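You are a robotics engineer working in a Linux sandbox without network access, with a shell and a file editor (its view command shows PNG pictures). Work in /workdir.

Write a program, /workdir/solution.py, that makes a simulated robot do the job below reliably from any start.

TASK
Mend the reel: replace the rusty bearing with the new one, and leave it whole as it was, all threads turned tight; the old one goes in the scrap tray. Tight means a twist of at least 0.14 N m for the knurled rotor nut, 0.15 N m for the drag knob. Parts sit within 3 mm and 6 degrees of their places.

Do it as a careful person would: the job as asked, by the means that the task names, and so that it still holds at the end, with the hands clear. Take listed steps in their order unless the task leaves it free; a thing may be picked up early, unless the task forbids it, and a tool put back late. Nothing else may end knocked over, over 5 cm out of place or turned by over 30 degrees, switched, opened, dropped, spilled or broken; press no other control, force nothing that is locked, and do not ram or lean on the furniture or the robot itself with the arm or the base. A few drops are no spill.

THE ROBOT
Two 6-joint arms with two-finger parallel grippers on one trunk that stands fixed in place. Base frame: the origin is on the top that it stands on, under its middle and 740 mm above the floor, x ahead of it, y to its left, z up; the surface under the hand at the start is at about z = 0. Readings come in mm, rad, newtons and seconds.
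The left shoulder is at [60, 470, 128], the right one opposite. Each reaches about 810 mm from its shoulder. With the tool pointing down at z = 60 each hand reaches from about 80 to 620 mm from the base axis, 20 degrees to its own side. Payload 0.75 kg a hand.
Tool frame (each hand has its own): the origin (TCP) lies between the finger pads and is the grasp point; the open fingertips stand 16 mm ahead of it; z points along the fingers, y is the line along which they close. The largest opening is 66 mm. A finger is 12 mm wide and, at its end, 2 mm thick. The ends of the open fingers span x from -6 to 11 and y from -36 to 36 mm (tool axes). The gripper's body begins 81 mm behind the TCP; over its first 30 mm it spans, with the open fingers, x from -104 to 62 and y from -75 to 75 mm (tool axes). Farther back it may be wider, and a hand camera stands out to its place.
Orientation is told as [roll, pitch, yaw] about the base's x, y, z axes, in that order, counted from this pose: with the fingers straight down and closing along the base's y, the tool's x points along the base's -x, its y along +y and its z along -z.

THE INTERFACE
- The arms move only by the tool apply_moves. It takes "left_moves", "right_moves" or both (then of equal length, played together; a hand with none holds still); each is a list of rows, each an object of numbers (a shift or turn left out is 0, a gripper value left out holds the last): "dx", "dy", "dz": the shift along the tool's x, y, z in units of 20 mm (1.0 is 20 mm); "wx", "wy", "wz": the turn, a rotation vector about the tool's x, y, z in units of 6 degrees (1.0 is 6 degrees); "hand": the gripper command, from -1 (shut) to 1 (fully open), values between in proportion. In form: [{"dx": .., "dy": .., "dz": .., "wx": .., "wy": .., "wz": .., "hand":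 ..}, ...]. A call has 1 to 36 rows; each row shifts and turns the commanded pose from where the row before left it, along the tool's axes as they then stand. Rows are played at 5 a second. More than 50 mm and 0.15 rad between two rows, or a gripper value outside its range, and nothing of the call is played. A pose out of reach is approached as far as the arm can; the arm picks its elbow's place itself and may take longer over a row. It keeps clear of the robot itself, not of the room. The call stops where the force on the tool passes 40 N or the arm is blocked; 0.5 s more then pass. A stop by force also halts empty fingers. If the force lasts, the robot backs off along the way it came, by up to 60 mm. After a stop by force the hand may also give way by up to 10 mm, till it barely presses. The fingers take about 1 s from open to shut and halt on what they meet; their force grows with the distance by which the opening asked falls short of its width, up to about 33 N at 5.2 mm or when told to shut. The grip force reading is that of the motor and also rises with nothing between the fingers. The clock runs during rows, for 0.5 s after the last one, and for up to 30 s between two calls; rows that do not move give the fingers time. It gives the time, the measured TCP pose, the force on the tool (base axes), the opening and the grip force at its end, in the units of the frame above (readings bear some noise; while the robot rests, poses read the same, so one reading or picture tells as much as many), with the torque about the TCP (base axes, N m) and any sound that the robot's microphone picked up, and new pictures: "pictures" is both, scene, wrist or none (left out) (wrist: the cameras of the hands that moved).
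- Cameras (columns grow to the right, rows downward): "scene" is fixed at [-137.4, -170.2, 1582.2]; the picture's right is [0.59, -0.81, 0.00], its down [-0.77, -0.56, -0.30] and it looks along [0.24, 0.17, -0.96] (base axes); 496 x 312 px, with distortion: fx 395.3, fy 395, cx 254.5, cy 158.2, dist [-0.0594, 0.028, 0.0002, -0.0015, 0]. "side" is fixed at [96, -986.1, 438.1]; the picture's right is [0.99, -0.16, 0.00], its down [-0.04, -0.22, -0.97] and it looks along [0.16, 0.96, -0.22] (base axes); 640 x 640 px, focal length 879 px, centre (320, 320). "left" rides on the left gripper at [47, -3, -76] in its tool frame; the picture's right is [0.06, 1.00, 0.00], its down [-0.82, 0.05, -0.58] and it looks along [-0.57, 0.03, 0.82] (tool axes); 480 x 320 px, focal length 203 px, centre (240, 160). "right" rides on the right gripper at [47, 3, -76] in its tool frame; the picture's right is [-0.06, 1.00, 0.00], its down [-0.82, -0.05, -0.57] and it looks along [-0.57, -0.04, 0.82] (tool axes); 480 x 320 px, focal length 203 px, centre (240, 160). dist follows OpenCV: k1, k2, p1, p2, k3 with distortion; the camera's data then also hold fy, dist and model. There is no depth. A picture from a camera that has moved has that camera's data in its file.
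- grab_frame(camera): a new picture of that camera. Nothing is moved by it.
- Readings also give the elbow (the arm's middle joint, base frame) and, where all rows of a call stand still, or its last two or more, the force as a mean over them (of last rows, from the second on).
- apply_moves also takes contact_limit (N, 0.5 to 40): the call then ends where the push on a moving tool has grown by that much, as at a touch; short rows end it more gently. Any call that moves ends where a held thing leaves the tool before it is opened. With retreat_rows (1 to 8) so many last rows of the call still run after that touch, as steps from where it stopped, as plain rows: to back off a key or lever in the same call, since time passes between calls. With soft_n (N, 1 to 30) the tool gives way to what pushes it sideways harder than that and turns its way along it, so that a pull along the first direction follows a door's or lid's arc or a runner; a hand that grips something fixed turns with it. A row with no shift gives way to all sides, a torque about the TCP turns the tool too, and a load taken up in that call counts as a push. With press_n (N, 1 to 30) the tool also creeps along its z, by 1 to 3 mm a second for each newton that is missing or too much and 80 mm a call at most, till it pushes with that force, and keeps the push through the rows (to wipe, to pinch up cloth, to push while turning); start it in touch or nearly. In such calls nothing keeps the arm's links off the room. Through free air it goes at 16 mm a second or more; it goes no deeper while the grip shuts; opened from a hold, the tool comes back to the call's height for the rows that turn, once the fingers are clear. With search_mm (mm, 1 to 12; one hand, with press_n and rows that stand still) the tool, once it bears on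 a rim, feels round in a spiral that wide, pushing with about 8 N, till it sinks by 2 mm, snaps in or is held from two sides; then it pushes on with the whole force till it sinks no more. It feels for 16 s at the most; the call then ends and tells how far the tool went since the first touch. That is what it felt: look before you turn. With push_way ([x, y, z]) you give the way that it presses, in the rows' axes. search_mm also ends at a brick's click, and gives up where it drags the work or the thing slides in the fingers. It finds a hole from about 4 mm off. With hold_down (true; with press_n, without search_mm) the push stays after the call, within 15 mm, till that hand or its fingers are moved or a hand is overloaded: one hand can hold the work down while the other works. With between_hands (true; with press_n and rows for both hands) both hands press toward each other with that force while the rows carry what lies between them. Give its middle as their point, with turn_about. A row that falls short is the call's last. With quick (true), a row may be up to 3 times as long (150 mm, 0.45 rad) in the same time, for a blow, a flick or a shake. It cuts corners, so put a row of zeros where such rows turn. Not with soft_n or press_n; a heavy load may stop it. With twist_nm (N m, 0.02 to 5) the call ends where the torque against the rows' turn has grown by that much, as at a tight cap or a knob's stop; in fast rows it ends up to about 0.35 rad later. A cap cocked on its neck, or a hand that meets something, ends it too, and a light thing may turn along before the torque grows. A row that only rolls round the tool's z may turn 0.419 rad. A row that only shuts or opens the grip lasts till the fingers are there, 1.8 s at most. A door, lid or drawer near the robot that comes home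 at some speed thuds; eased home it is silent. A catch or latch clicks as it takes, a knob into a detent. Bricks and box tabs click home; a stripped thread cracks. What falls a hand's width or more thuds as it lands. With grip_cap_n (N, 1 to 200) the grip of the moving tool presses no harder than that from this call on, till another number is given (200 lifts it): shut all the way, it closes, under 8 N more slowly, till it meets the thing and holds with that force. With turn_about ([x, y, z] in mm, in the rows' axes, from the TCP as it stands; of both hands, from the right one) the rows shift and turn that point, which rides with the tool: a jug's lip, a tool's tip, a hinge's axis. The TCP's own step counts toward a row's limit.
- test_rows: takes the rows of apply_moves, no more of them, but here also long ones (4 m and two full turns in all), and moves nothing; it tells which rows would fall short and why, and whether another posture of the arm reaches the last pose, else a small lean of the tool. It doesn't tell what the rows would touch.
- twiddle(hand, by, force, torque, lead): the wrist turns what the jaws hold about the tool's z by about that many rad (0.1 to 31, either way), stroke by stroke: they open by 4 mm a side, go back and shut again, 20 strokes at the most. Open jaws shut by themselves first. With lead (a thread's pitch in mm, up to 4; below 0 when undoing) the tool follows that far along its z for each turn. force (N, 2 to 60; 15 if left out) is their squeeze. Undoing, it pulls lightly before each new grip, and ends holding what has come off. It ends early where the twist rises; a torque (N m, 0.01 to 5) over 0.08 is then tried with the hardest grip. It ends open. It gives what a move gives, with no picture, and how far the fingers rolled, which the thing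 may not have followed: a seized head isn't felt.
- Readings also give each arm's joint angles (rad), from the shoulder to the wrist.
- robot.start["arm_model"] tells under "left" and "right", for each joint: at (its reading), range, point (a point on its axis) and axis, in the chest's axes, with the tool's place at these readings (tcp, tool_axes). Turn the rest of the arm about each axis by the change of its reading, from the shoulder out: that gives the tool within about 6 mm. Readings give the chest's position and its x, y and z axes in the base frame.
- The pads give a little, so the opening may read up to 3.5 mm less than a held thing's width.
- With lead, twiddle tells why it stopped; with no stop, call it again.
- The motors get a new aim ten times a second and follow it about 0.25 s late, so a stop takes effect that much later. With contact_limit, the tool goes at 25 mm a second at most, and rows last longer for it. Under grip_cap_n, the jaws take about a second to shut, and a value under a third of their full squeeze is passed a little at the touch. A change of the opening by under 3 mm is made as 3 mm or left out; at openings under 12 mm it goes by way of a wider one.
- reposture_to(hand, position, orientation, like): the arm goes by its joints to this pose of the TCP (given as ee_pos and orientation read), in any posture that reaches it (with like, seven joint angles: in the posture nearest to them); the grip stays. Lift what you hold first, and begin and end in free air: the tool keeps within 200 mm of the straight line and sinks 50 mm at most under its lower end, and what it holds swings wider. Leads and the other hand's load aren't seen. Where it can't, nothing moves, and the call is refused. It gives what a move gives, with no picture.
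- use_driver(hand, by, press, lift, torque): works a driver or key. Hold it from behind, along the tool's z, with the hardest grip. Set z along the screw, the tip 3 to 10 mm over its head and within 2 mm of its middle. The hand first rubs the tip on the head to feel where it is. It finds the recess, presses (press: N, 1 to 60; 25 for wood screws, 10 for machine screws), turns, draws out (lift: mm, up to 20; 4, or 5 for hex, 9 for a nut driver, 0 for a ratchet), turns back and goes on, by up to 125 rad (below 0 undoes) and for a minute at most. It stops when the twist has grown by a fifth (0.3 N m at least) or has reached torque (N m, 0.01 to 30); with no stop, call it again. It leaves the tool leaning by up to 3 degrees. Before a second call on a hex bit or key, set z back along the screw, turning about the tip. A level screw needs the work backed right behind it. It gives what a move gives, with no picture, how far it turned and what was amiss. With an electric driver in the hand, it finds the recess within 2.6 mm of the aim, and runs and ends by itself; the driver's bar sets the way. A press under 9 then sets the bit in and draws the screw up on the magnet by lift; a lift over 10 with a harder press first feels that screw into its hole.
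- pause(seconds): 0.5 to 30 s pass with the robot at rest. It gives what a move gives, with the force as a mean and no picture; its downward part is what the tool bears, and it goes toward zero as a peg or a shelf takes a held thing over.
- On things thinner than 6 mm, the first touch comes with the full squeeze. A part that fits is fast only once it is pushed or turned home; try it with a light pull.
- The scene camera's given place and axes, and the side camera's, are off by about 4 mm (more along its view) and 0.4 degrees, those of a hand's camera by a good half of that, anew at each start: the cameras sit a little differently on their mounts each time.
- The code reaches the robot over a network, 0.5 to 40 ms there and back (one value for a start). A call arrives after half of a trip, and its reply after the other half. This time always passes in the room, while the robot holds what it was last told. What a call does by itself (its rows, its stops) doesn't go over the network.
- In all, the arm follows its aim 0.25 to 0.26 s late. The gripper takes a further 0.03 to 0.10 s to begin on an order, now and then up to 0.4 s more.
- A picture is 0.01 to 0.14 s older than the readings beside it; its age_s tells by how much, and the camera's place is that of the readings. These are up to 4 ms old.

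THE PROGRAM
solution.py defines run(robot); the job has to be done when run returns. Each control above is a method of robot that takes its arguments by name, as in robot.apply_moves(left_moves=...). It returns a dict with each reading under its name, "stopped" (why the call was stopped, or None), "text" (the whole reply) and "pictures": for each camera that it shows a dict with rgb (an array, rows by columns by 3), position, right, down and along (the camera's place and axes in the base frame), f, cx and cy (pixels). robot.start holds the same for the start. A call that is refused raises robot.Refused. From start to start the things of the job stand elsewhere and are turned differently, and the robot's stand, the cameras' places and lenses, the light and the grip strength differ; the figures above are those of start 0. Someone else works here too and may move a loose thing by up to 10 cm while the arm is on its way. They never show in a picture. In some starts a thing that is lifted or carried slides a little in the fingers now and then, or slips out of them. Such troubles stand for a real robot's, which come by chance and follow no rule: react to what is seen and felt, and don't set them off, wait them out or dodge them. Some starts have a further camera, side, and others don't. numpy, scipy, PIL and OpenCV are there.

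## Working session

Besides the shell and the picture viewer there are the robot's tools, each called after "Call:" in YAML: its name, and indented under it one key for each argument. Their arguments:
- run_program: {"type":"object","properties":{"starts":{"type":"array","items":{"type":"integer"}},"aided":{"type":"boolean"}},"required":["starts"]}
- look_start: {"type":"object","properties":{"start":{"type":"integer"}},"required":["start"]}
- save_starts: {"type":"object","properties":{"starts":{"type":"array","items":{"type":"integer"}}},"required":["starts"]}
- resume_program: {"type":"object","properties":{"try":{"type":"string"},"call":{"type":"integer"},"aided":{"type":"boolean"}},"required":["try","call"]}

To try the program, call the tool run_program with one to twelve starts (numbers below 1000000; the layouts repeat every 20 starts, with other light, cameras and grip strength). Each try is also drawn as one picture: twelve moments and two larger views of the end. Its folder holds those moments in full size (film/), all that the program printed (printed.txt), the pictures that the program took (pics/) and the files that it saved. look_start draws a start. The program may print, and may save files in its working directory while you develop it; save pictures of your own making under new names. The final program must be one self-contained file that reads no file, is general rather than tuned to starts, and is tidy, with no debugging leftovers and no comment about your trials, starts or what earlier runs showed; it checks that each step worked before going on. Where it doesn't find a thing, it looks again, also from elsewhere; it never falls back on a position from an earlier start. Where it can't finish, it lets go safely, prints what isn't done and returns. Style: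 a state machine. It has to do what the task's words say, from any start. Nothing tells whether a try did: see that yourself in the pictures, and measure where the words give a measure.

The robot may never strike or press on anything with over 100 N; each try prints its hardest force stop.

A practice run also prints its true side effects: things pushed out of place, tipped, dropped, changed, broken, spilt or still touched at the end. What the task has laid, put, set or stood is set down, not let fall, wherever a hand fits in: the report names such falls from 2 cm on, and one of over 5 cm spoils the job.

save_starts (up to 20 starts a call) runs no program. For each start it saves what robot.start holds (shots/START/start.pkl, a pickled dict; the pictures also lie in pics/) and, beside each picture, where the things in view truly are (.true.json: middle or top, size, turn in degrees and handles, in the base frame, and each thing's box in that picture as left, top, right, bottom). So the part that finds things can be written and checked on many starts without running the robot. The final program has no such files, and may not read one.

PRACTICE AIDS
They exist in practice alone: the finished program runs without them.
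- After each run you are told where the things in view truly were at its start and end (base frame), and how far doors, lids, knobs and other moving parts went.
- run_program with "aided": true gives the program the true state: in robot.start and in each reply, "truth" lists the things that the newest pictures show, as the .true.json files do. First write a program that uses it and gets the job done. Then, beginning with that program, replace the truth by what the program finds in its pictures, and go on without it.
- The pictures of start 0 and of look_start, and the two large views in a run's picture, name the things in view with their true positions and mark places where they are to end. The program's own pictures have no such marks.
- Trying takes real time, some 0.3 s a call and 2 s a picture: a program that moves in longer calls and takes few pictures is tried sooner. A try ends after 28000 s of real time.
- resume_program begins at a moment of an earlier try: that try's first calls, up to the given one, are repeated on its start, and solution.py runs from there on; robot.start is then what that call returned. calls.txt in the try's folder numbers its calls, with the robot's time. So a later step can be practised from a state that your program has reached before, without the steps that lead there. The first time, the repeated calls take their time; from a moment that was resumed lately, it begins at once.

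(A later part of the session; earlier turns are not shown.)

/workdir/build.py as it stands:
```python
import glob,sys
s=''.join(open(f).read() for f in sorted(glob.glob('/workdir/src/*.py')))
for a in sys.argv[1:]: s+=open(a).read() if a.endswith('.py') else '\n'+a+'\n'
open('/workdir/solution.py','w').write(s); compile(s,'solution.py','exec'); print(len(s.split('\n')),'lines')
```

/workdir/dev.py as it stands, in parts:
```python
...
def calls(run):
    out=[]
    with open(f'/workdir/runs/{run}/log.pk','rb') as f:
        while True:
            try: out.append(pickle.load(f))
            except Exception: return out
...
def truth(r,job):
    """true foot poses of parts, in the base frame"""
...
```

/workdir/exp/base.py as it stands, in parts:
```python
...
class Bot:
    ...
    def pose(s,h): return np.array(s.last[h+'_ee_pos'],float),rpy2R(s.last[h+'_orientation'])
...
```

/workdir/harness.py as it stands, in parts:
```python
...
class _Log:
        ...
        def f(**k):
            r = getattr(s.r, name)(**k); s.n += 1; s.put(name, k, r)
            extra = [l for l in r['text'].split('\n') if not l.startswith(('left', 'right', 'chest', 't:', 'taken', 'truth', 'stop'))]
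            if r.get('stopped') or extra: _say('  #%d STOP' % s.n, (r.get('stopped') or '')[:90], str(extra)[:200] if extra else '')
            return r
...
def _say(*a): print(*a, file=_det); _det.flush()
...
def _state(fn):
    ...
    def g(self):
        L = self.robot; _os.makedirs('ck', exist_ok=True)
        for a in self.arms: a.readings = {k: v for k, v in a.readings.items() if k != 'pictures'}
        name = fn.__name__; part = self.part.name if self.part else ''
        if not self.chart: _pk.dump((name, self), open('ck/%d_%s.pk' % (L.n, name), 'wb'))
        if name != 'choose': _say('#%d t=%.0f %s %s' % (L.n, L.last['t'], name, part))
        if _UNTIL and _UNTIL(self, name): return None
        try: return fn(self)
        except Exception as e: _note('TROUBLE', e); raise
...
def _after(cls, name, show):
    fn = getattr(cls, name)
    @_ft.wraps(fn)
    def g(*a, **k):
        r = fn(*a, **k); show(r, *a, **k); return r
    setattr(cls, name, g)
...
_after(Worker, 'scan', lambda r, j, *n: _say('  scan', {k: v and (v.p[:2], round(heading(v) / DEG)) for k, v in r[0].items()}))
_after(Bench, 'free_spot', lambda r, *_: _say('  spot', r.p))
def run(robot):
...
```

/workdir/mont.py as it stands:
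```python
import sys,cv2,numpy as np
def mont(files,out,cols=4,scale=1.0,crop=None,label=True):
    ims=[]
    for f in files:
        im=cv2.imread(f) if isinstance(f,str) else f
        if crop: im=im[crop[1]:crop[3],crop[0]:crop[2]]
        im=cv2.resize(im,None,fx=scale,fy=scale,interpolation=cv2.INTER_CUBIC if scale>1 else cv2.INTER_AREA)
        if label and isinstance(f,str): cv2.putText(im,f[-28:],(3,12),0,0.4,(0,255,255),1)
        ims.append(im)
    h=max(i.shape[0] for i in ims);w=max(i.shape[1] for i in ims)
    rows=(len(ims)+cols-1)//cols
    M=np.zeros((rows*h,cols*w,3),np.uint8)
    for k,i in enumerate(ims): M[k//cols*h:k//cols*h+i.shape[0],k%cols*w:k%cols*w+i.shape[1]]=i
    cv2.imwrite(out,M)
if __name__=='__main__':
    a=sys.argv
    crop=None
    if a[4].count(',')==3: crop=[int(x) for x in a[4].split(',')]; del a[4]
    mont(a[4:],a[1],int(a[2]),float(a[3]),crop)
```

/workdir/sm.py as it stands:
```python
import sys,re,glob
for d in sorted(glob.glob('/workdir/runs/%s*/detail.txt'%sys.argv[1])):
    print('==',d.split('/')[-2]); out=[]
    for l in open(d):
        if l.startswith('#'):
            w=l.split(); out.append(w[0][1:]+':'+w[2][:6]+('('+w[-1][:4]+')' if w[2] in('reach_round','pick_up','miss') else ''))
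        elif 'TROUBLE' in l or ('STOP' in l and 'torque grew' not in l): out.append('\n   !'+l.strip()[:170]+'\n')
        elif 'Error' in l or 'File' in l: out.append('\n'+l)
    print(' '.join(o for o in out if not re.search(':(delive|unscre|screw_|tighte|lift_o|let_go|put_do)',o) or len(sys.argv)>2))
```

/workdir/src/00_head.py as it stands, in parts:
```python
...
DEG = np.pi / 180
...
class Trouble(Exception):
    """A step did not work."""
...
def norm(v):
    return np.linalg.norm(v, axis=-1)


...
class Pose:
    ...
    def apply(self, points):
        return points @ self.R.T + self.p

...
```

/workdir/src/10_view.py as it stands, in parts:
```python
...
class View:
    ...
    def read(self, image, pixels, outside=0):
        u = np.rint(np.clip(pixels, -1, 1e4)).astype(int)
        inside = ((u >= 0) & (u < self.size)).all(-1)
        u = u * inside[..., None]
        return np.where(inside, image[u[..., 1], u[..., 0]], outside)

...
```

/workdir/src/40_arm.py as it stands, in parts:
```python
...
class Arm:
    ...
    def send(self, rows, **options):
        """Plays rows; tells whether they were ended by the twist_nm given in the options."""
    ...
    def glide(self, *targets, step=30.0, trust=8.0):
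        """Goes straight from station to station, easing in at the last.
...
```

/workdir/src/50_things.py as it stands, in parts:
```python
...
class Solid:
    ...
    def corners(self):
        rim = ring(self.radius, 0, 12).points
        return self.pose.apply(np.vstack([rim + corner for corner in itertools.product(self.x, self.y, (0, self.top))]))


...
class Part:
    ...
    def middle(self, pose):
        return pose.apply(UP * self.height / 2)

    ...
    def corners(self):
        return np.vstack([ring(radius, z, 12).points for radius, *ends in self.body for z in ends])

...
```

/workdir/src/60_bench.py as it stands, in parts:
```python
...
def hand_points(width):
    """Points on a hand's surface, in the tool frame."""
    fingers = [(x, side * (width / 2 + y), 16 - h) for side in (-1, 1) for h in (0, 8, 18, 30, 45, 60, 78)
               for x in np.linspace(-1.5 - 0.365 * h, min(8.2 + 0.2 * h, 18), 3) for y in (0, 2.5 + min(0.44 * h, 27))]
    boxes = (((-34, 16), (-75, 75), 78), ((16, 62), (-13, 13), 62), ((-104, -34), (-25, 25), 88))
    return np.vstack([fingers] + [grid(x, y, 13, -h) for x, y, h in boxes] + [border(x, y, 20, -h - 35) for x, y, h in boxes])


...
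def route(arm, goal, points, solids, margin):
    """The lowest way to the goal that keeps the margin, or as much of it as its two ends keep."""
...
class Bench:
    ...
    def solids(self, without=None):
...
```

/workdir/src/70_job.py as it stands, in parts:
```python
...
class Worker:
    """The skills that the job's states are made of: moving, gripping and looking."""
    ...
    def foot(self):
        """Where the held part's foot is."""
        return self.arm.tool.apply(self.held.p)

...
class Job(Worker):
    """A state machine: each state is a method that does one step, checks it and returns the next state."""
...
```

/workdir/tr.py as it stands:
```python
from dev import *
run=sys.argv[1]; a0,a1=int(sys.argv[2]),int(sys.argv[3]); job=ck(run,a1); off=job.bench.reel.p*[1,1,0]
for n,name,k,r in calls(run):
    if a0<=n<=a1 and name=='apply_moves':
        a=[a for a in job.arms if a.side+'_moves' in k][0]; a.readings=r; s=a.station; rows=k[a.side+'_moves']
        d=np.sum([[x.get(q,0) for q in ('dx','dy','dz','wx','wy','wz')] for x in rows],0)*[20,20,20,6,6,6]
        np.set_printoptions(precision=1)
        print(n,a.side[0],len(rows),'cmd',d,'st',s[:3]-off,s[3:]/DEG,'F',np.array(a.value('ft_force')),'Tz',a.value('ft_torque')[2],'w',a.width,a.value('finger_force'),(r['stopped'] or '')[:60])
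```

```bash
cd /workdir && cat > exp/h2.py <<'E'
_rng=np.random.default_rng(int(_time.time()*1000)%100000); _P=0.45; _count={}
Job.PATIENCE=30; Job.MISHAPS=60
def _true(job,name):
    N={'rotor':'reel rotor','spool':'loaded spool','rotor nut':'knurled rotor nut'}.get(name,name)
    t=job.robot.truth.get(N); return t and {k:t[k] for k in ('centre','yaw','tilt','n')}
_travel=Worker.travel
def _tr(job,goal,arm=None,margin=14.):
    a=job.arm; who=_sys._getframe(1).f_code.co_name
    if not job.held or arm or who not in ('set_down','slide_on','scrap') or _count.get((job.part.name,who),0)>=1 or _rng.random()>_P: return _travel(job,goal,arm,margin)
    _count[job.part.name,who]=1
    pts=np.vstack([hand_points(a.width),job.held.apply(job.part.corners())]); way=route(a,goal,pts,job.bench.solids(),margin)
    if len(way)<4: return _travel(job,goal,arm,margin)
    k=int(_rng.integers(3,len(way)+1)); send=a.send
    def s2(rows,**o):
        rows=[dict(r) for r in rows]; rows[max(len(rows)-5,0)]['hand']=min((a.width+5)/33-1,1); del a.send; return send(rows,**o)
    a.send=s2; a.glide(*way[:k]); _say('DROP',job.robot.n,job.part.name,job.foot()); raise Trouble('injected')
Worker.travel=_tr
_ins=Job.inspect
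def _in2(job):
    r=_ins(job)
    if job.part.place=='table': _say('FOUND',job.part.name,job.part.middle(job.part.pose),'tilt %.0f'%(np.arccos(np.clip(job.part.pose.R[2,2],-1,1))/DEG),'true',_true(job,job.part.name))
    return r
_in2.__name__='inspect'; Job.inspect=_in2
E
python - <<'E'
s=open('/workdir/harness.py').read()
s=s.replace("_after(Bench, 'free_spot'","_after(Part, 'evidence', lambda r, p, v, f: r > 1.5 and _say('  evidence %.1f' % r, p.middle(f.pose), 'far %.0f' % norm(v.pose.p - f.pose.p)))\n_after(Bench, 'free_spot'")
s=s.replace("if not self.chart: _pk.dump((name, self), open('ck/%d_%s.pk' % (L.n, name), 'wb'))","if not self.chart: _pk.dump((name, self), open('ck/%d_%s.pk' % (L.n, name), 'wb'))")
open('/workdir/harness.py','w').write(s)
s=open('/workdir/sm.py').read()
s=s.replace("elif 'TROUBLE' in l or","elif l.startswith(('DROP','FOUND')): out.append('\\n   '+l.strip()[:170]+'\\n')\n        elif 'injected' in l: pass\n        elif 'TROUBLE' in l or")
open('/workdir/sm.py','w').write(s)
E
python build.py harness.py exp/h2.py
```

```text
1999 lines
```

Call:
run_program:
  starts: [0,2,5,7]
  aided: true

```text
start 0: the program ran to its end; ended at 1263 s after 973 calls; force stops 0; side effects: none; picture: runs/021_start0/film.png
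truly, at the start (base frame, mm): new bearing middle [173.0, -117.0, 8.0], turned -44.0 degrees; reel rotor middle [300.0, 84.0, 120.0], turned -90.0 degrees; loaded spool middle [300.0, 100.0, 149.0], turned -90.0 degrees; drag pack middle [300.0, 100.0, 178.0], turned -90.0 degrees; drag knob middle [300.0, 100.0, 198.0], turned -90.0 degrees; scrap tray inside top [369.0, -74.0, 4.0], turned 19.0 degrees; scrap tray middle [369.0, -74.0, 15.0], turned 19.0 degrees
truly, at the end (base frame, mm): new bearing middle [300.0, 100.0, 103.0], turned -40.0 degrees; reel rotor middle [294.0, 86.0, 120.0], turned -112.0 degrees; loaded spool middle [299.0, 100.0, 149.0], turned -90.0 degrees; drag pack middle [300.0, 100.0, 178.0], turned -8.0 degrees; drag knob middle [300.0, 100.0, 198.0], turned -55.0 degrees; rusty bearing middle [369.0, -74.0, 12.0], turned -33.0 degrees; scrap tray inside top [369.0, -74.0, 4.0], turned 20.0 degrees; leaflet middle [543.0, 396.0, 133.0], turned -79.0 degrees
scrap: injected
put_down: injected
slide_on: injected
slide_on: injected
The reel is mended and the rusty bearing is in the tray.
calls 973 t 1262.8

start 2: the program ran to its end; ended at 619 s after 364 calls; force stops 0; side effects: none; picture: runs/021_start2/film.png
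truly, at the start (base frame, mm): new bearing middle [269.0, -193.0, 8.0], turned -108.0 degrees; reel rotor middle [250.0, 134.0, 120.0], turned -90.0 degrees; loaded spool middle [250.0, 150.0, 149.0], turned -90.0 degrees; drag pack middle [250.0, 150.0, 178.0], turned -90.0 degrees; drag knob middle [250.0, 150.0, 198.0], turned -90.0 degrees; scrap tray inside top [139.0, 27.0, 4.0], turned -152.0 degrees; leaflet middle [468.0, 448.0, 133.0], turned -77.0 degrees
truly, at the end (base frame, mm): new bearing middle [269.0, -193.0, 8.0], turned -108.0 degrees; reel rotor middle [52.0, 321.0, 30.0], turned -101.0 degrees; loaded spool middle [344.0, 392.0, 23.0], turned 120.0 degrees; drag pack middle [251.0, 264.0, 6.0], turned -45.0 degrees; knurled rotor nut middle [138.0, 233.0, 18.0], turned 60.0 degrees; drag knob middle [138.0, 170.0, 14.0], turned -103.0 degrees; rusty bearing middle [250.0, 150.0, 103.0], turned -90.0 degrees; scrap tray inside top [139.0, 27.0, 4.0], turned -152.0 degrees; leaflet middle [469.0, 448.0, 133.0], turned -77.0 degrees
put_down: injected
put_down: injected
search: the left arm has no clear way
search: the left arm has no clear way
search: the left arm has no clear way
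search: the left arm has no clear way
search: the left arm has no clear way
search: the left arm has no clear way
search: the left arm has no clear way
Not done: the rusty bearing is not in the tray; the new bearing is not at its place; the rotor is not at its place; the rotor nut is not at its place and tight; the spool is not at its place; the drag pack is not at its place; the drag knob is not at its place and tight
calls 364 t 619.4

start 5: the program ran to its end; ended at 602 s after 347 calls; force stops 2, the hardest at 49 N; side effects: none; picture: runs/021_start5/film.png
truly, at the start (base frame, mm): new bearing middle [123.0, -35.0, 8.0], turned 79.0 degrees; reel rotor middle [250.0, 84.0, 120.0], turned -90.0 degrees; loaded spool middle [250.0, 100.0, 149.0], turned -90.0 degrees; drag pack middle [250.0, 100.0, 178.0], turned -90.0 degrees; drag knob middle [250.0, 100.0, 198.0], turned -90.0 degrees; scrap tray inside top [293.0, -236.0, 4.0], turned 4.0 degrees; scrap tray middle [293.0, -236.0, 15.0], turned 4.0 degrees; leaflet middle [415.0, 388.0, 133.0], turned -111.0 degrees
truly, at the end (base frame, mm): new bearing middle [123.0, -35.0, 8.0], turned 79.0 degrees; reel rotor middle [233.0, 81.0, 178.0], turned -79.0 degrees; loaded spool middle [175.0, 240.0, 23.0], turned -103.0 degrees; drag pack middle [135.0, 179.0, 6.0], turned -75.0 degrees; knurled rotor nut middle [135.0, 68.0, 18.0], turned -162.0 degrees; drag knob middle [176.0, 28.0, 14.0], turned -9.0 degrees; scrap tray inside top [293.0, -236.0, 4.0], turned 4.0 degrees; leaflet middle [415.0, 388.0, 133.0], turned -111.0 degrees; scrap tray middle [293.0, -236.0, 15.0], turned 4.0 degrees
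put_down: injected
put_down: injected
put_down: injected
search: the left arm was stopped in row 9 (left hand): the force on the tool passed its limit at 49 N (the readings are from after the stop); the commanded pose is now the measured one
search: the left arm was stopped in row 8 (left hand): the force on the tool passed its limit at 40 N (the readings are from after the stop); the commanded pose is now the measured one
Not done: the rusty bearing is not in the tray; the new bearing is not at its place; the rotor is not at its place; the rotor nut is not at its place and tight; the spool is not at its place; the drag pack is not at its place; the drag knob is not at its place and tight
calls 347 t 602.3

start 7: the program ran to its end; ended at 561 s after 338 calls; force stops 0; side effects: none; picture: runs/021_start7/film.png
truly, at the start (base frame, mm): new bearing middle [212.0, -61.0, 8.0], turned 147.0 degrees; reel rotor middle [200.0, 34.0, 120.0], turned -90.0 degrees; loaded spool middle [200.0, 50.0, 149.0], turned -90.0 degrees; drag pack middle [200.0, 50.0, 178.0], turned -90.0 degrees; drag knob middle [200.0, 50.0, 198.0], turned -90.0 degrees; scrap tray inside top [162.0, -180.0, 4.0], turned -29.0 degrees; leaflet middle [508.0, 264.0, 133.0], turned -95.0 degrees
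truly, at the end (base frame, mm): 
put_down: injected
put_down: injected
put_down: injected
Not done: the rusty bearing is not in the tray; the new bearing is not at its place; the rotor nut is not at its place and tight; the spool is not at its place; the drag pack is not at its place; the drag knob is not at its place and tight
calls 338 t 560.6
```

```bash
cd /workdir; python sm.py 021; sed -n '/slide_on rotor/,/pick_up rotor nut/p' runs/021_start0/detail.txt | grep -v "align\|resting" | cut -c1-200 | head -50
```

```text
== 021_start0
0:survey 21:reach_(knob) 95:reach_(pack) 127:reach_(spoo) 167:reach_(nut) 259:reach_(roto) 304:reach_(bear) 347:pick_u(bear) 370:scrap 
   !#371 STOP  ['heard: thud']
 
   DROP 371 rusty bearing [275.8 -48.9 106.3]
 371:recove 374:miss(bear) 375:search 375:inspec 
   FOUND rusty bearing [191.5 -25.7   8. ] tilt 0 true {'centre': [177.0, -18.0, 8.0], 'yaw': -38.0, 'tilt': 0, 'n': 378}
 378:pick_u(bear) 391:scrap 407:pick_u(bear) 
   DROP 426 new bearing [164.8 -82.8  77.2]
 426:recove 429:miss(bear) 430:search 430:inspec 
   FOUND new bearing [ 186.4 -122.3    8.6] tilt 0 true {'centre': [171.0, -114.0, 8.0], 'yaw': -39.0, 'tilt': 0, 'n': 433}
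 433:pick_u(bear) 459:pick_u(bear) 474:slide_ 520:pick_u(roto) 535:slide_ 584:pick_u(nut) 598:slide_ 709:pick_u(spoo) 726:slide_ 766:pick_u(pack) 779:slide_ 
   !#780 STOP  ['heard: thud']
 
   DROP 780 drag pack [276.9 122.5 206.2]
 780:recove 783:miss(pack) 784:search 784:inspec 
   FOUND drag pack [202.  100.8   6.1] tilt 0 true {'centre': [180.0, 98.0, 48.0], 'yaw': 135.0, 'tilt': 0, 'n': 779}
 787:pick_u(pack) 804:slide_ 825:pick_u(knob) 841:slide_ 
   !#842 STOP  ['heard: thud']
 
   DROP 842 drag knob [316.   91.3 209.8]
 842:recove 845:miss(knob) 849:search 849:inspec 
   FOUND drag knob [279.6  -4.2  14.4] tilt 128 true {'centre': [263.0, 3.0, 13.0], 'yaw': -79.0, 'tilt': 128, 'n': 855}
 855:pick_u(knob) 887:pick_u(knob) 903:slide_ 970:withdr
== 021_start2
0:survey 21:reach_(knob) 91:reach_(pack) 126:reach_(spoo) 
   !#154 STOP  ['heard: thud']
 
   DROP 154 spool [339.1 267.5 119.6]
 154:recove 157:miss(spoo) 158:search 158:inspec 
   FOUND spool [384.3 511.7  22.7] tilt 105 true {'centre': [344.0, 392.0, 23.0], 'yaw': 120.0, 'tilt': 180, 'n': 164}
 164:reach_(nut) 242:reach_(roto) 
   !#273 STOP  ['heard: thud']
 
   DROP 273 rotor [196.4 331.3 184.4]
 273:recove 276:miss(roto) 277:search 280:search 283:search 286:search 290:search 294:search 297:search 
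   !#298 TROUBLE the left arm has no clear way | st [-47.   27.  169.5] [-12.8   0.4] F [ 0.7  0.5 -1.1] Tz -0.01 w 65.6 0.1
 298:recove 300:search 304:search 
   !#305 TROUBLE the left arm has no clear way | st [-235.7  -33.9  170.8] [-245.8   -0.5] F [ 0.  -2.1  1.2] Tz 0.04 w 65.6 0.0
 305:recove 307:search 
   !#308 TROUBLE the left arm has no clear way | st [-236.   -35.6  180.7] [-245.9   -0.6] F [-0.4 -2.7  0.8] Tz 0.0 w 65.6 0.1
 308:recove 310:search 314:search 317:search 
   !#318 TROUBLE the left arm has no clear way | st [-191.1  518.   172.7] [88.1  0.1] F [0.8 1.2 0.4] Tz -0.02 w 65.6 0.1
 318:recove 320:search 323:search 
   !#324 TROUBLE the left arm has no clear way | st [-394.3  370.8  170.9] [ 3.3 -0.3] F [-0.9 -0.3 -1.2] Tz 0.0 w 65.6 0.1
 324:recove 326:search 
   !#327 TROUBLE the left arm has no clear way | st [-393.3  372.7  180.5] [ 3.1 -0.1] F [-2.5 -0.5  0.3] Tz -0.01 w 65.6 0.1
 327:recove 329:search 
   !#330 TROUBLE the left arm has no clear way | st [-394.2  373.3  191. ] [ 3.  -0.1] F [-0.6  0.8  0.1] Tz 0.05 w 65.6 0.0
 330:recove 332:search 335:search 338:search 338:search 341:search 354:search 354:search 358:search 358:search 361:search 361:withdr
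== 021_start5
0:survey 21:reach_(knob) 
   !#82 STOP  ['heard: thud']
 
   DROP 82 drag knob [132.3 124.9  45.8]
 82:recove 85:miss(knob) 86:search 86:inspec 
   FOUND drag knob [173.7  34.9  14.3] tilt 0 true {'centre': [176.0, 28.0, 14.0], 'yaw': -9.0, 'tilt': 0, 'n': 94}
 94:reach_(pack) 125:reach_(spoo) 
   !#152 STOP  ['heard: thud']
 
   DROP 152 spool [163.9 253.5 201. ]
 152:recove 155:miss(spoo) 156:search 156:inspec 
   FOUND spool [173.6 247.9  23.5] tilt 0 true {'centre': [175.0, 240.0, 23.0], 'yaw': -103.0, 'tilt': 0, 'n': 159}
 159:reach_(nut) 243:reach_(roto) 
   DROP 276 rotor [150.  124.1 213.1]
 276:recove 279:miss(roto) 280:search 283:search 286:search 289:search 292:search 292:inspec 295:search 
   !#297 STOP stopped in row 9 (left hand): the force on the tool passed its limit at 49 N (the readings
 
   !#297 TROUBLE the left arm was stopped in row 9 (left hand): the force on the tool passed its limit at 49 N (the readings are from after the stop); the commanded pose is n
 297:recove 299:search 302:search 305:search 308:search 308:inspec 311:search 314:search 
   !#316 STOP stopped in row 8 (left hand): the force on the tool passed its limit at 40 N (the readings
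 
   !#316 TROUBLE the left arm was stopped in row 8 (left hand): the force on the tool passed its limit at 40 N (the readings are from after the stop); the commanded pose is n
 316:recove 318:search 321:search 324:search 327:search 330:search 334:search 338:search 341:search 344:search 344:withdr
== 021_start7
0:survey 21:reach_(knob) 
   DROP 82 drag knob [189.9  65.3 204.2]
 82:recove 85:miss(knob) 88:reach_(knob) 129:reach_(pack) 
   !#149 STOP  ['heard: thud']
 
   DROP 149 drag pack [ 84.4 121.2 190.1]
 149:recove 152:miss(pack) 153:search 153:inspec 
   FOUND drag pack [ 99.5 167.    6.1] tilt 0 true {'centre': [200.0, 50.0, 216.0], 'yaw': -90.0, 'tilt': 0, 'n': 148}
 156:reach_(spoo) 195:reach_(nut) 
   DROP 261 rotor nut [198.6 121.2 199.2]
 261:recove 264:miss(nut) 265:search 268:search 271:search 274:search 277:search 280:search 283:search 283:inspec 286:search 289:search 292:search 295:search 298:search 298:inspec 301:search 301:inspec 304:search 307:search 310:search 313:search 316:search 316:inspec 319:search 319:inspec 319:search 322:search 335:search 335:withdr
#535 t=702 slide_on rotor
  #537 check_hold rotor sup 0.57 n 73 [ 2.   0.2 -1.2] [-0.3  1.4  0.4] held [-3.  -0.  28.9] -0.1
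  #537 check_hold rotor sup 0.75 n 94 [ 1.7  0.2 -0.9] [-0.3  1.8 -9.7] held [-2.6 -0.  28.7] 0.4
  #581 creep True foot [ 0.3 -0.1 89.7] | st [ -2.5  -0.4 118.4] [10.6  0.5] F [-0.7  0.8 18.2] Tz 0.06 w 53.8 27.6
#581 t=740 let_go rotor
  #584 sight rotor sup 0.71 n 92 [-0.  -0.7  0.1] [ 0.6 -0.1 -1.6] at [315.   90.9  90.1] tilt 1
#584 t=745 pick_up rotor nut
#598 t=761 slide_on rotor nut
  #600 check_hold rotor nut sup 0.80 n 70 [-0.2 -0.1  0. ] [-0.1  0.3  0. ] held [-0.9 -0.2 40. ] 0.0
  #632 creep True foot [  0.3  -0.1 125. ] | st [ -0.7   0.3 164.9] [-0.2  0.2] F [ 0.1  0.1 16.2] Tz -0.01 w 26.0 32.8
#632 t=790 screw_on rotor nut
  #634 turn False 5.431 | st [  1.6  -0.  164.6] [-204.9    0.1] F [-1.3  1.1  4.9] Tz 0.06 w 26.0 32.9
  #640 turn False 4.6 | st [  1.1   0.1 165.5] [-205.2   -0.1] F [ 0.7 -0.7  9.8] Tz 0.03 w 26.5 15.8
  #645 turn False 3.768 | st [  0.1   0.8 161.5] [-205.5   -0. ] F [-0.3  2.4 -0.5] Tz 0.0 w 26.5 15.4
  #649 turn False 2.935 | st [ -0.2   0.8 161.6] [-205.9    0.1] F [-0.9 -0.2  0. ] Tz 0.06 w 26.5 16.0
  #653 turn False 2.103 | st [  0.2   0.7 161.7] [-205.9    0.2] F [ 1.  -3.1  0.6] Tz 0.04 w 26.5 16.0
  #658 turn False 1.274 | st [  1.1   0.3 159.5] [-205.   -0.] F [ 2.4 -2.8 -1.5] Tz 0.05 w 26.5 12.9
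  #663 turn False 0.441 | st [  0.8   0.3 159.5] [-205.9    0.2] F [ 0.1 -0.1 -0.4] Tz 0.05 w 26.5 12.5
  #669 STOP stopped in row 17 (left hand): the torque grew by the amount asked; the commanded pose is  
  #669 turn True 0.042 | st [  1.   -0.  156.4] [-49.5   0.1] F [0.2 0.3 0.3] Tz -0.26 w 26.9 12.7
#670 t=872 tighten rotor nut
  #675 turn False 0.042 | st [  0.4   0.5 159.3] [-0.1  0.1] F [ 1.1 -3.1 -1.5] Tz 0.19 w 26.9 25.8
  #676 turn False 0.04 | st [  0.4   0.5 159.3] [-0.9  0.2] F [ 2.  -4.1 -0.2] Tz 0.27 w 26.9 25.5
  #677 turn False 0.038 | st [  0.4   0.5 159.2] [-1.8  0.2] F [ 2.5 -4.8  0.1] Tz 0.26 w 26.9 25.6
  #678 turn False 0.036 | st [  0.4   0.5 159.3] [-2.6  0.2] F [ 0.  -1.5 -1. ] Tz 0.29 w 26.9 26.2
  #679 turn False 0.033 | st [  0.5   0.5 159.4] [-3.7  0.2] F [-1.4  1.  -1.8] Tz 0.25 w 26.9 26.3
  #680 turn False 0.03 | st [  0.5   0.5 159.4] [-4.6  0.3] F [ 1.8 -3.3 -0.1] Tz 0.25 w 26.9 26.0
  #681 turn False 0.026 | st [  0.5   0.6 159.5] [-6.   0.2] F [ 0.9 -1.8 -0.5] Tz 0.24 w 26.9 26.3
  #682 turn False 0.023 | st [  0.5   0.6 159.6] [-7.   0.2] F [ 1.2 -2.2  0. ] Tz 0.2 w 26.9 27.0
  #683 turn False 0.02 | st [  0.5   0.6 159.6] [-8.   0.2] F [ 1.4 -2.5  0.2] Tz 0.2 w 26.9 26.5
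  #684 turn False 0.017 | st [  0.5   0.6 159.6] [-9.1  0.3] F [ 0.  -0.8 -0.2] Tz 0.18 w 26.9 26.7
  #685 turn False 0.014 | st [  0.4   0.6 159.7] [-10.2   0.3] F [-0.1  0.1 -0.8] Tz 0.19 w 26.9 26.3
  #686 turn False 0.012 | st [  0.5   0.6 159.6] [-10.9   0.3] F [0.  0.3 0.1] Tz 0.2 w 26.9 26.4
  #687 turn False 0.009 | st [  0.5   0.6 159.8] [-12.1   0.3] F [ 0.2 -0.5 -1.2] Tz 0.17 w 26.9 26.2
  #688 turn False 0.006 | st [  0.5   0.6 159.9] [-13.1   0.3] F [ 1.7 -3.2 -0.5] Tz 0.18 w 26.9 26.0
  #689 turn False 0.003 | st [  0.6   0.6 159.9] [-14.2   0.3] F [ 0.1 -0.2  0. ] Tz 0.12 w 26.9 25.6
  #690 turn False -0.0 | st [  0.6   0.6 160. ] [-15.3   0.3] F [ 1.8 -2.7  0.2] Tz 0.13 w 26.7 25.2
  #691 turn False -0.0 | st [  0.5   0.6 160. ] [-16.3   0.3] F [ 1.8 -2.4  0.4] Tz 0.1 w 26.7 25.8
  #692 turn False -0.0 | st [  0.5   0.6 160.1] [-17.2   0.3] F [ 0.9 -2.8 -0.2] Tz 0.13 w 26.7 24.5
  #693 turn False -0.0 | st [  0.5   0.6 160.1] [-18.4   0.4] F [ 0.  -1.1  0.5] Tz 0.05 w 26.5 24.5
  #694 turn False -0.0 | st [  0.5   0.7 160.1] [-19.4   0.4] F [ 2.1 -3.3 -0.7] Tz 0.09 w 26.2 24.2
  #695 turn False -0.0 | st [  0.5   0.7 160.2] [-20.4   0.3] F [ 0.1 -0.6 -0.1] Tz 0.13 w 26.2 24.2
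  #696 turn False -0.0 | st [  0.4   0.6 160.2] [-21.2   0.3] F [ 0.9 -0.6 -0.1] Tz 0.14 w 26.2 24.4
  #697 turn False -0.0 | st [  0.6   0.5 160.2] [-22.1   0.3] F [ 1.5 -3.2 -0.9] Tz 0.2 w 26.2 24.3
  #698 turn False -0.0 | st [  0.7   0.4 160.2] [-23.    0.5] F [ 1.3 -5.   0.4] Tz 0.26 w 26.2 23.9
  #699 turn False -0.0 | st [  0.6   0.4 160.3] [-23.9   0.4] F [-0.4  0.7 -3.9] Tz 0.23 w 26.2 23.6
  #700 turn False -0.0 | st [  0.5   0.4 160.4] [-24.7   0.4] F [-1.4  0.  -4.8] Tz 0.23 w 26.2 24.2
  #701 turn False -0.0 | st [  0.5   0.4 160.3] [-25.7   0.4] F [ 2.4 -3.7 -0.3] Tz 0.25 w 26.2 24.7
  #702 turn False -0.0 | st [  0.5   0.4 160.4] [-26.5   0.4] F [ 0.4 -0.1 -5.2] Tz 0.25 w 26.2 24.9
  #703 turn False -0.0 | st [  0.5   0.4 160.4] [-27.8   0.4] F [ 0.4 -0.4 -5. ] Tz 0.25 w 26.2 23.9
```

```bash
cd /workdir && sed -n '/^  #704/,/pick_up spool/p' runs/021_start0/detail.txt | cut -c1-150; cat > t1.py <<'E'
from dev import *
import re
for d in sorted(glob.glob('runs/01[89]*')+glob.glob('runs/02*')):
    try: L=open(d+'/detail.txt').read()
    except: continue
    for m in re.finditer(r'^#(\d+) t=\d+ tighten (.*)\n((?:  .*\n)*)',L,re.M):
        print(d[5:],m[1],m[2][-4:],' '.join('%d'%round(100*float(x)) for x in re.findall(r'Tz (\S+)',m[3])))
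    Y=[(n,t['yaw']) for n,name,k,r in calls(d[5:]) for t in r.get('truth',[]) if t['name']=='reel rotor' and r.get('pictures') and n>450]
    print('   rotor yaw',[y for i,y in enumerate(Y) if i==0 or y[1]!=Y[i-1][1]])
E
python t1.py
```

```text
  #704 turn False -0.0 | st [  0.5   0.4 160.4] [-28.5   0.4] F [ 1.3 -2.   0.3] Tz 0.32 w 26.2 23.9
#704 t=898 let_go rotor nut
  #709 align reel sup 0.84 n 130 [-0.1  0.2 -0.1] [ 0.  0. -0.]
  #709 sight rotor nut sup 0.78 n 69 [-0.3  0.5  2.7] [-0.5 -0.4  0. ] at [314.8  92.  121.7] tilt 1
#709 t=903 pick_up spool
018_start0 605  nut 35
018_start0 777 knob 49
   rotor yaw [(461, -91.0), (477, -90.0), (522, -89.0)]
   rotor yaw []
018_start2 575  nut 32
018_start2 744 knob 40
   rotor yaw [(492, -89.0)]
018_start3 623  nut 34
018_start3 800 knob 39
   rotor yaw [(471, -94.0), (490, -93.0), (492, -89.0), (539, -87.0)]
   rotor yaw []
018_start5 588  nut 37
018_start5 809 knob 39
   rotor yaw [(456, -91.0), (458, -90.0), (505, -91.0)]
   rotor yaw []
   rotor yaw []
   rotor yaw []
   rotor yaw []
   rotor yaw []
   rotor yaw []
   rotor yaw [(452, -91.0)]
020_start13 581  nut 25 26 21 26 26 24 37
020_start13 756 knob 20 33 37
   rotor yaw [(451, -89.0)]
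020_start14 606  nut 19 26 30 27
020_start14 777 knob 5 5 5 9 15 17 16 22 25 26 26 32
   rotor yaw [(458, -90.0), (460, -91.0), (511, -89.0)]
020_start16 643  nut 10 23 24 26 29 26 27 28 29
020_start16 820 knob 21 26 22 31 30
   rotor yaw [(483, -90.0), (498, -89.0), (500, -90.0), (559, -88.0)]
020_start19 623  nut 15 31 27
020_start19 808 knob 24 39
   rotor yaw [(462, -90.0), (483, -89.0), (485, -90.0), (531, -89.0)]
020_start4 583  nut 21 29 29
020_start4 772 knob 21 47
   rotor yaw [(452, -90.0), (498, -91.0)]
021_start0 670  nut 19 27 26 29 25 25 24 20 20 18 19 20 17 18 12 13 10 13 5 9 13 14 20 26 23 23 25 25 25 32
021_start0 953 knob 6 7 10 15 12 20 24 27 28 31
   rotor yaw [(459, -90.0), (537, -100.0), (584, -90.0), (858, -112.0)]
   rotor yaw []
   rotor yaw []
   rotor yaw []
```

```bash
cd /workdir && cat > mo.py <<'E'
import sys,cv2,numpy as np,glob
run=sys.argv[1]; fs=[f'runs/{run}/o/{int(n):04d}.jpg' for n in sys.argv[2:]]
ims=[cv2.resize(cv2.imread(f),(640,427),interpolation=cv2.INTER_AREA) for f in fs]
k=3 if len(ims)>4 else 2
while len(ims)%k: ims.append(0*ims[0])
cv2.imwrite('v/a.jpg',np.vstack([np.hstack(ims[i:i+k]) for i in range(0,len(ims),k)]))
E
ls runs/021_start0/o | tr '\n' ' ' | tail -c 500; python mo.py 021_start0 584 600 709 728; python tr.py 021_start0 666 676
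```

```text
.jpg 0425.jpg 0430.jpg 0433.jpg 0436.jpg 0438.jpg 0446.jpg 0448.jpg 0459.jpg 0463.jpg 0465.jpg 0474.jpg 0476.jpg 0520.jpg 0523.jpg 0525.jpg 0535.jpg 0537.jpg 0584.jpg 0587.jpg 0589.jpg 0598.jpg 0600.jpg 0709.jpg 0712.jpg 0714.jpg 0726.jpg 0728.jpg 0766.jpg 0769.jpg 0771.jpg 0779.jpg 0784.jpg 0787.jpg 0790.jpg 0792.jpg 0804.jpg 0806.jpg 0825.jpg 0828.jpg 0830.jpg 0841.jpg 0848.jpg 0849.jpg 0852.jpg 0855.jpg 0858.jpg 0860.jpg 0871.jpg 0873.jpg 0887.jpg 0890.jpg 0892.jpg 0903.jpg 0905.jpg 0970.jpg 666 l 1 cmd [-1.   2.3 -5.5  0.5  1.1  0. ] st [  0.5  -0.1 160.5] [94.1 -0.2] F [ 4.2 -5.7  1.1] Tz -0.05 w 43.5 0.1 
667 l 1 cmd [ 1.1  0.2 19.  -1.1 -2.2  0.1] st [  0.    0.2 158. ] [94.1 -0. ] F [ 1.  -1.6  1.8] Tz -0.03 w 43.5 0.1 
668 l 2 cmd [ -0.4  -1.4 -11.5   0.7   1.3  -0. ] st [  0.4   1.4 156.6] [94.1  0.3] F [ 1.   1.  -0.1] Tz -0.01 w 26.7 12.7 
669 l 31 cmd [  0.    0.    0.    0.    0.  300.2] st [  1.   -0.  156.4] [-49.5   0.1] F [0.2 0.3 0.3] Tz -0.26 w 26.9 12.7 stopped in row 17 (left hand): the torque grew by the amount
670 l 2 cmd [  0.2   2.1 -10.5   0.3  -1.5  -0.2] st [  1.9  -0.2 157.8] [-48.5   0.5] F [ 2.9 -5.1  0.4] Tz -0.01 w 43.5 0.0 
671 l 3 cmd [  0.    0.    0.    0.    0.  -48.3] st [  2.4   0.6 157.8] [-0.5  0.3] F [ 3.1 -4.   0.3] Tz 0.01 w 43.5 0.1 
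672 l 1 cmd [ 0.9 -1.9  4.9 -1.   0.6 -1.1] st [  1.3   0.6 158.3] [1.1 0.2] F [-1.8  3.8 -3. ] Tz -0.01 w 43.5 0.0 
673 l 1 cmd [ 0.9 -0.5  0.  -0.2  0.1  1.6] st [  0.2  -0.2 158.8] [-0.1  0.3] F [-1.4  2.6 -2.6] Tz 0.02 w 43.5 0.2 
674 l 2 cmd [-0.2  2.  -7.   0.9 -0.7 -0.4] st [  0.4   0.5 159.2] [-0.   0.1] F [ 1.9 -3.1 -0.1] Tz 0.0 w 26.9 25.5 
675 l 1 cmd [0. 0. 0. 0. 0. 1.] st [  0.4   0.5 159.3] [-0.1  0.1] F [ 1.1 -3.1 -1.5] Tz 0.19 w 26.9 25.8 
676 l 1 cmd [0. 0. 0. 0. 0. 1.] st [  0.4   0.5 159.3] [-0.9  0.2] F [ 2.  -4.1 -0.2] Tz 0.27 w 26.9 25.5 
```

View /workdir/v/a.jpg

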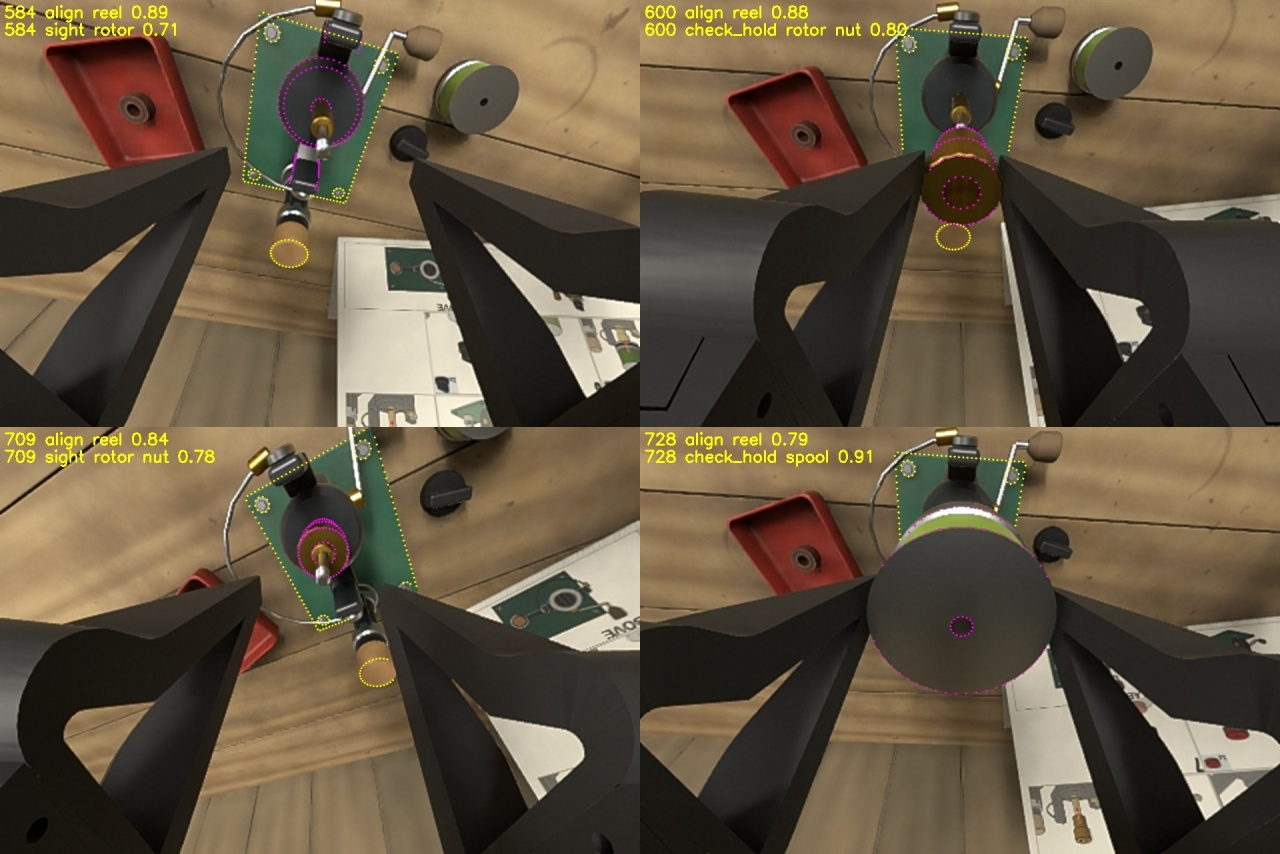

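```bash
cd /workdir && sed -n '/^#157/,/^#164 .* reach/p' runs/021_start2/detail.txt | cut -c1-150; ls runs/021_start2/o | tr '\n' ' ' | tail -c 330; python mo.py 021_start2 158 161 164 277 280 283
```

```text
#157 t=243 miss spool
  #158 align reel sup 0.85 n 63 [-0.2  0.5 -0.2] [ 0.1  0.  -0. ]
  #158 resting spool sup 0.64 n 37 [-38.2   3.4  28.9] [0. 0. 0.] at [321.8 193.4  35.6] tilt 87
  #158 resting spool sup 0.56 n 38 [ -0.9 -12.9   0.1] [0. 0. 0.] at [354.1 392.1   0.1] tilt 0
  #158 resting spool sup 0.70 n 28 [-18.4  -1.8  28.8] [0. 0. 0.] at [284.1 193.2  35.5] tilt 90
  #158 resting spool sup 0.96 n 27 [34.2 19.3 29. ] [0. 0. 0.] at [379.2 539.3  29. ] tilt 89
  #158 resting spool sup 0.95 n 20 [ 35.5 -12.6  29.1] [0. 0. 0.] at [423.  344.9  29.1] tilt 91
  #158 resting spool sup 0.36 n 22 [ -7.5 -19.9  30.4] [0. 0. 0.] at [567.5 127.6  30.4] tilt 87
  evidence 5.5 [384.1 516.8  29.2] far 363
  evidence 3.1 [418.2 367.4  28.6] far 269
#158 t=244 search spool
#158 t=244 inspect spool
  #161 resting spool sup 1.00 n 31 [  6.1 -16.9  28.4] [0. 0. 0.] at [390.2 500.   28.4] tilt 89
  evidence 6.8 [384.9 522.3  29. ] far 169
  #164 resting spool sup 0.94 n 44 [21.9 -0.3 28.7] [0. 0. 0.] at [406.  516.6  28.7] tilt 105
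  evidence 8.1 [384.3 511.7  22.7] far 173
FOUND spool [384.3 511.7  22.7] tilt 105 true {'centre': [344.0, 392.0, 23.0], 'yaw': 120.0, 'tilt': 180, 'n': 164}
#164 t=255 reach_round rotor nut
9.jpg 0091.jpg 0094.jpg 0112.jpg 0114.jpg 0126.jpg 0129.jpg 0153.jpg 0158.jpg 0161.jpg 0164.jpg 0168.jpg 0229.jpg 0231.jpg 0242.jpg 0245.jpg 0272.jpg 0277.jpg 0280.jpg 0283.jpg 0286.jpg 0290.jpg 0294.jpg 0297.jpg 0304.jpg 0314.jpg 0317.jpg 0323.jpg 0335.jpg 0338.jpg 0341.jpg 0345.jpg 0347.jpg 0349.jpg 0354.jpg 0358.jpg 0361.jpg 
```

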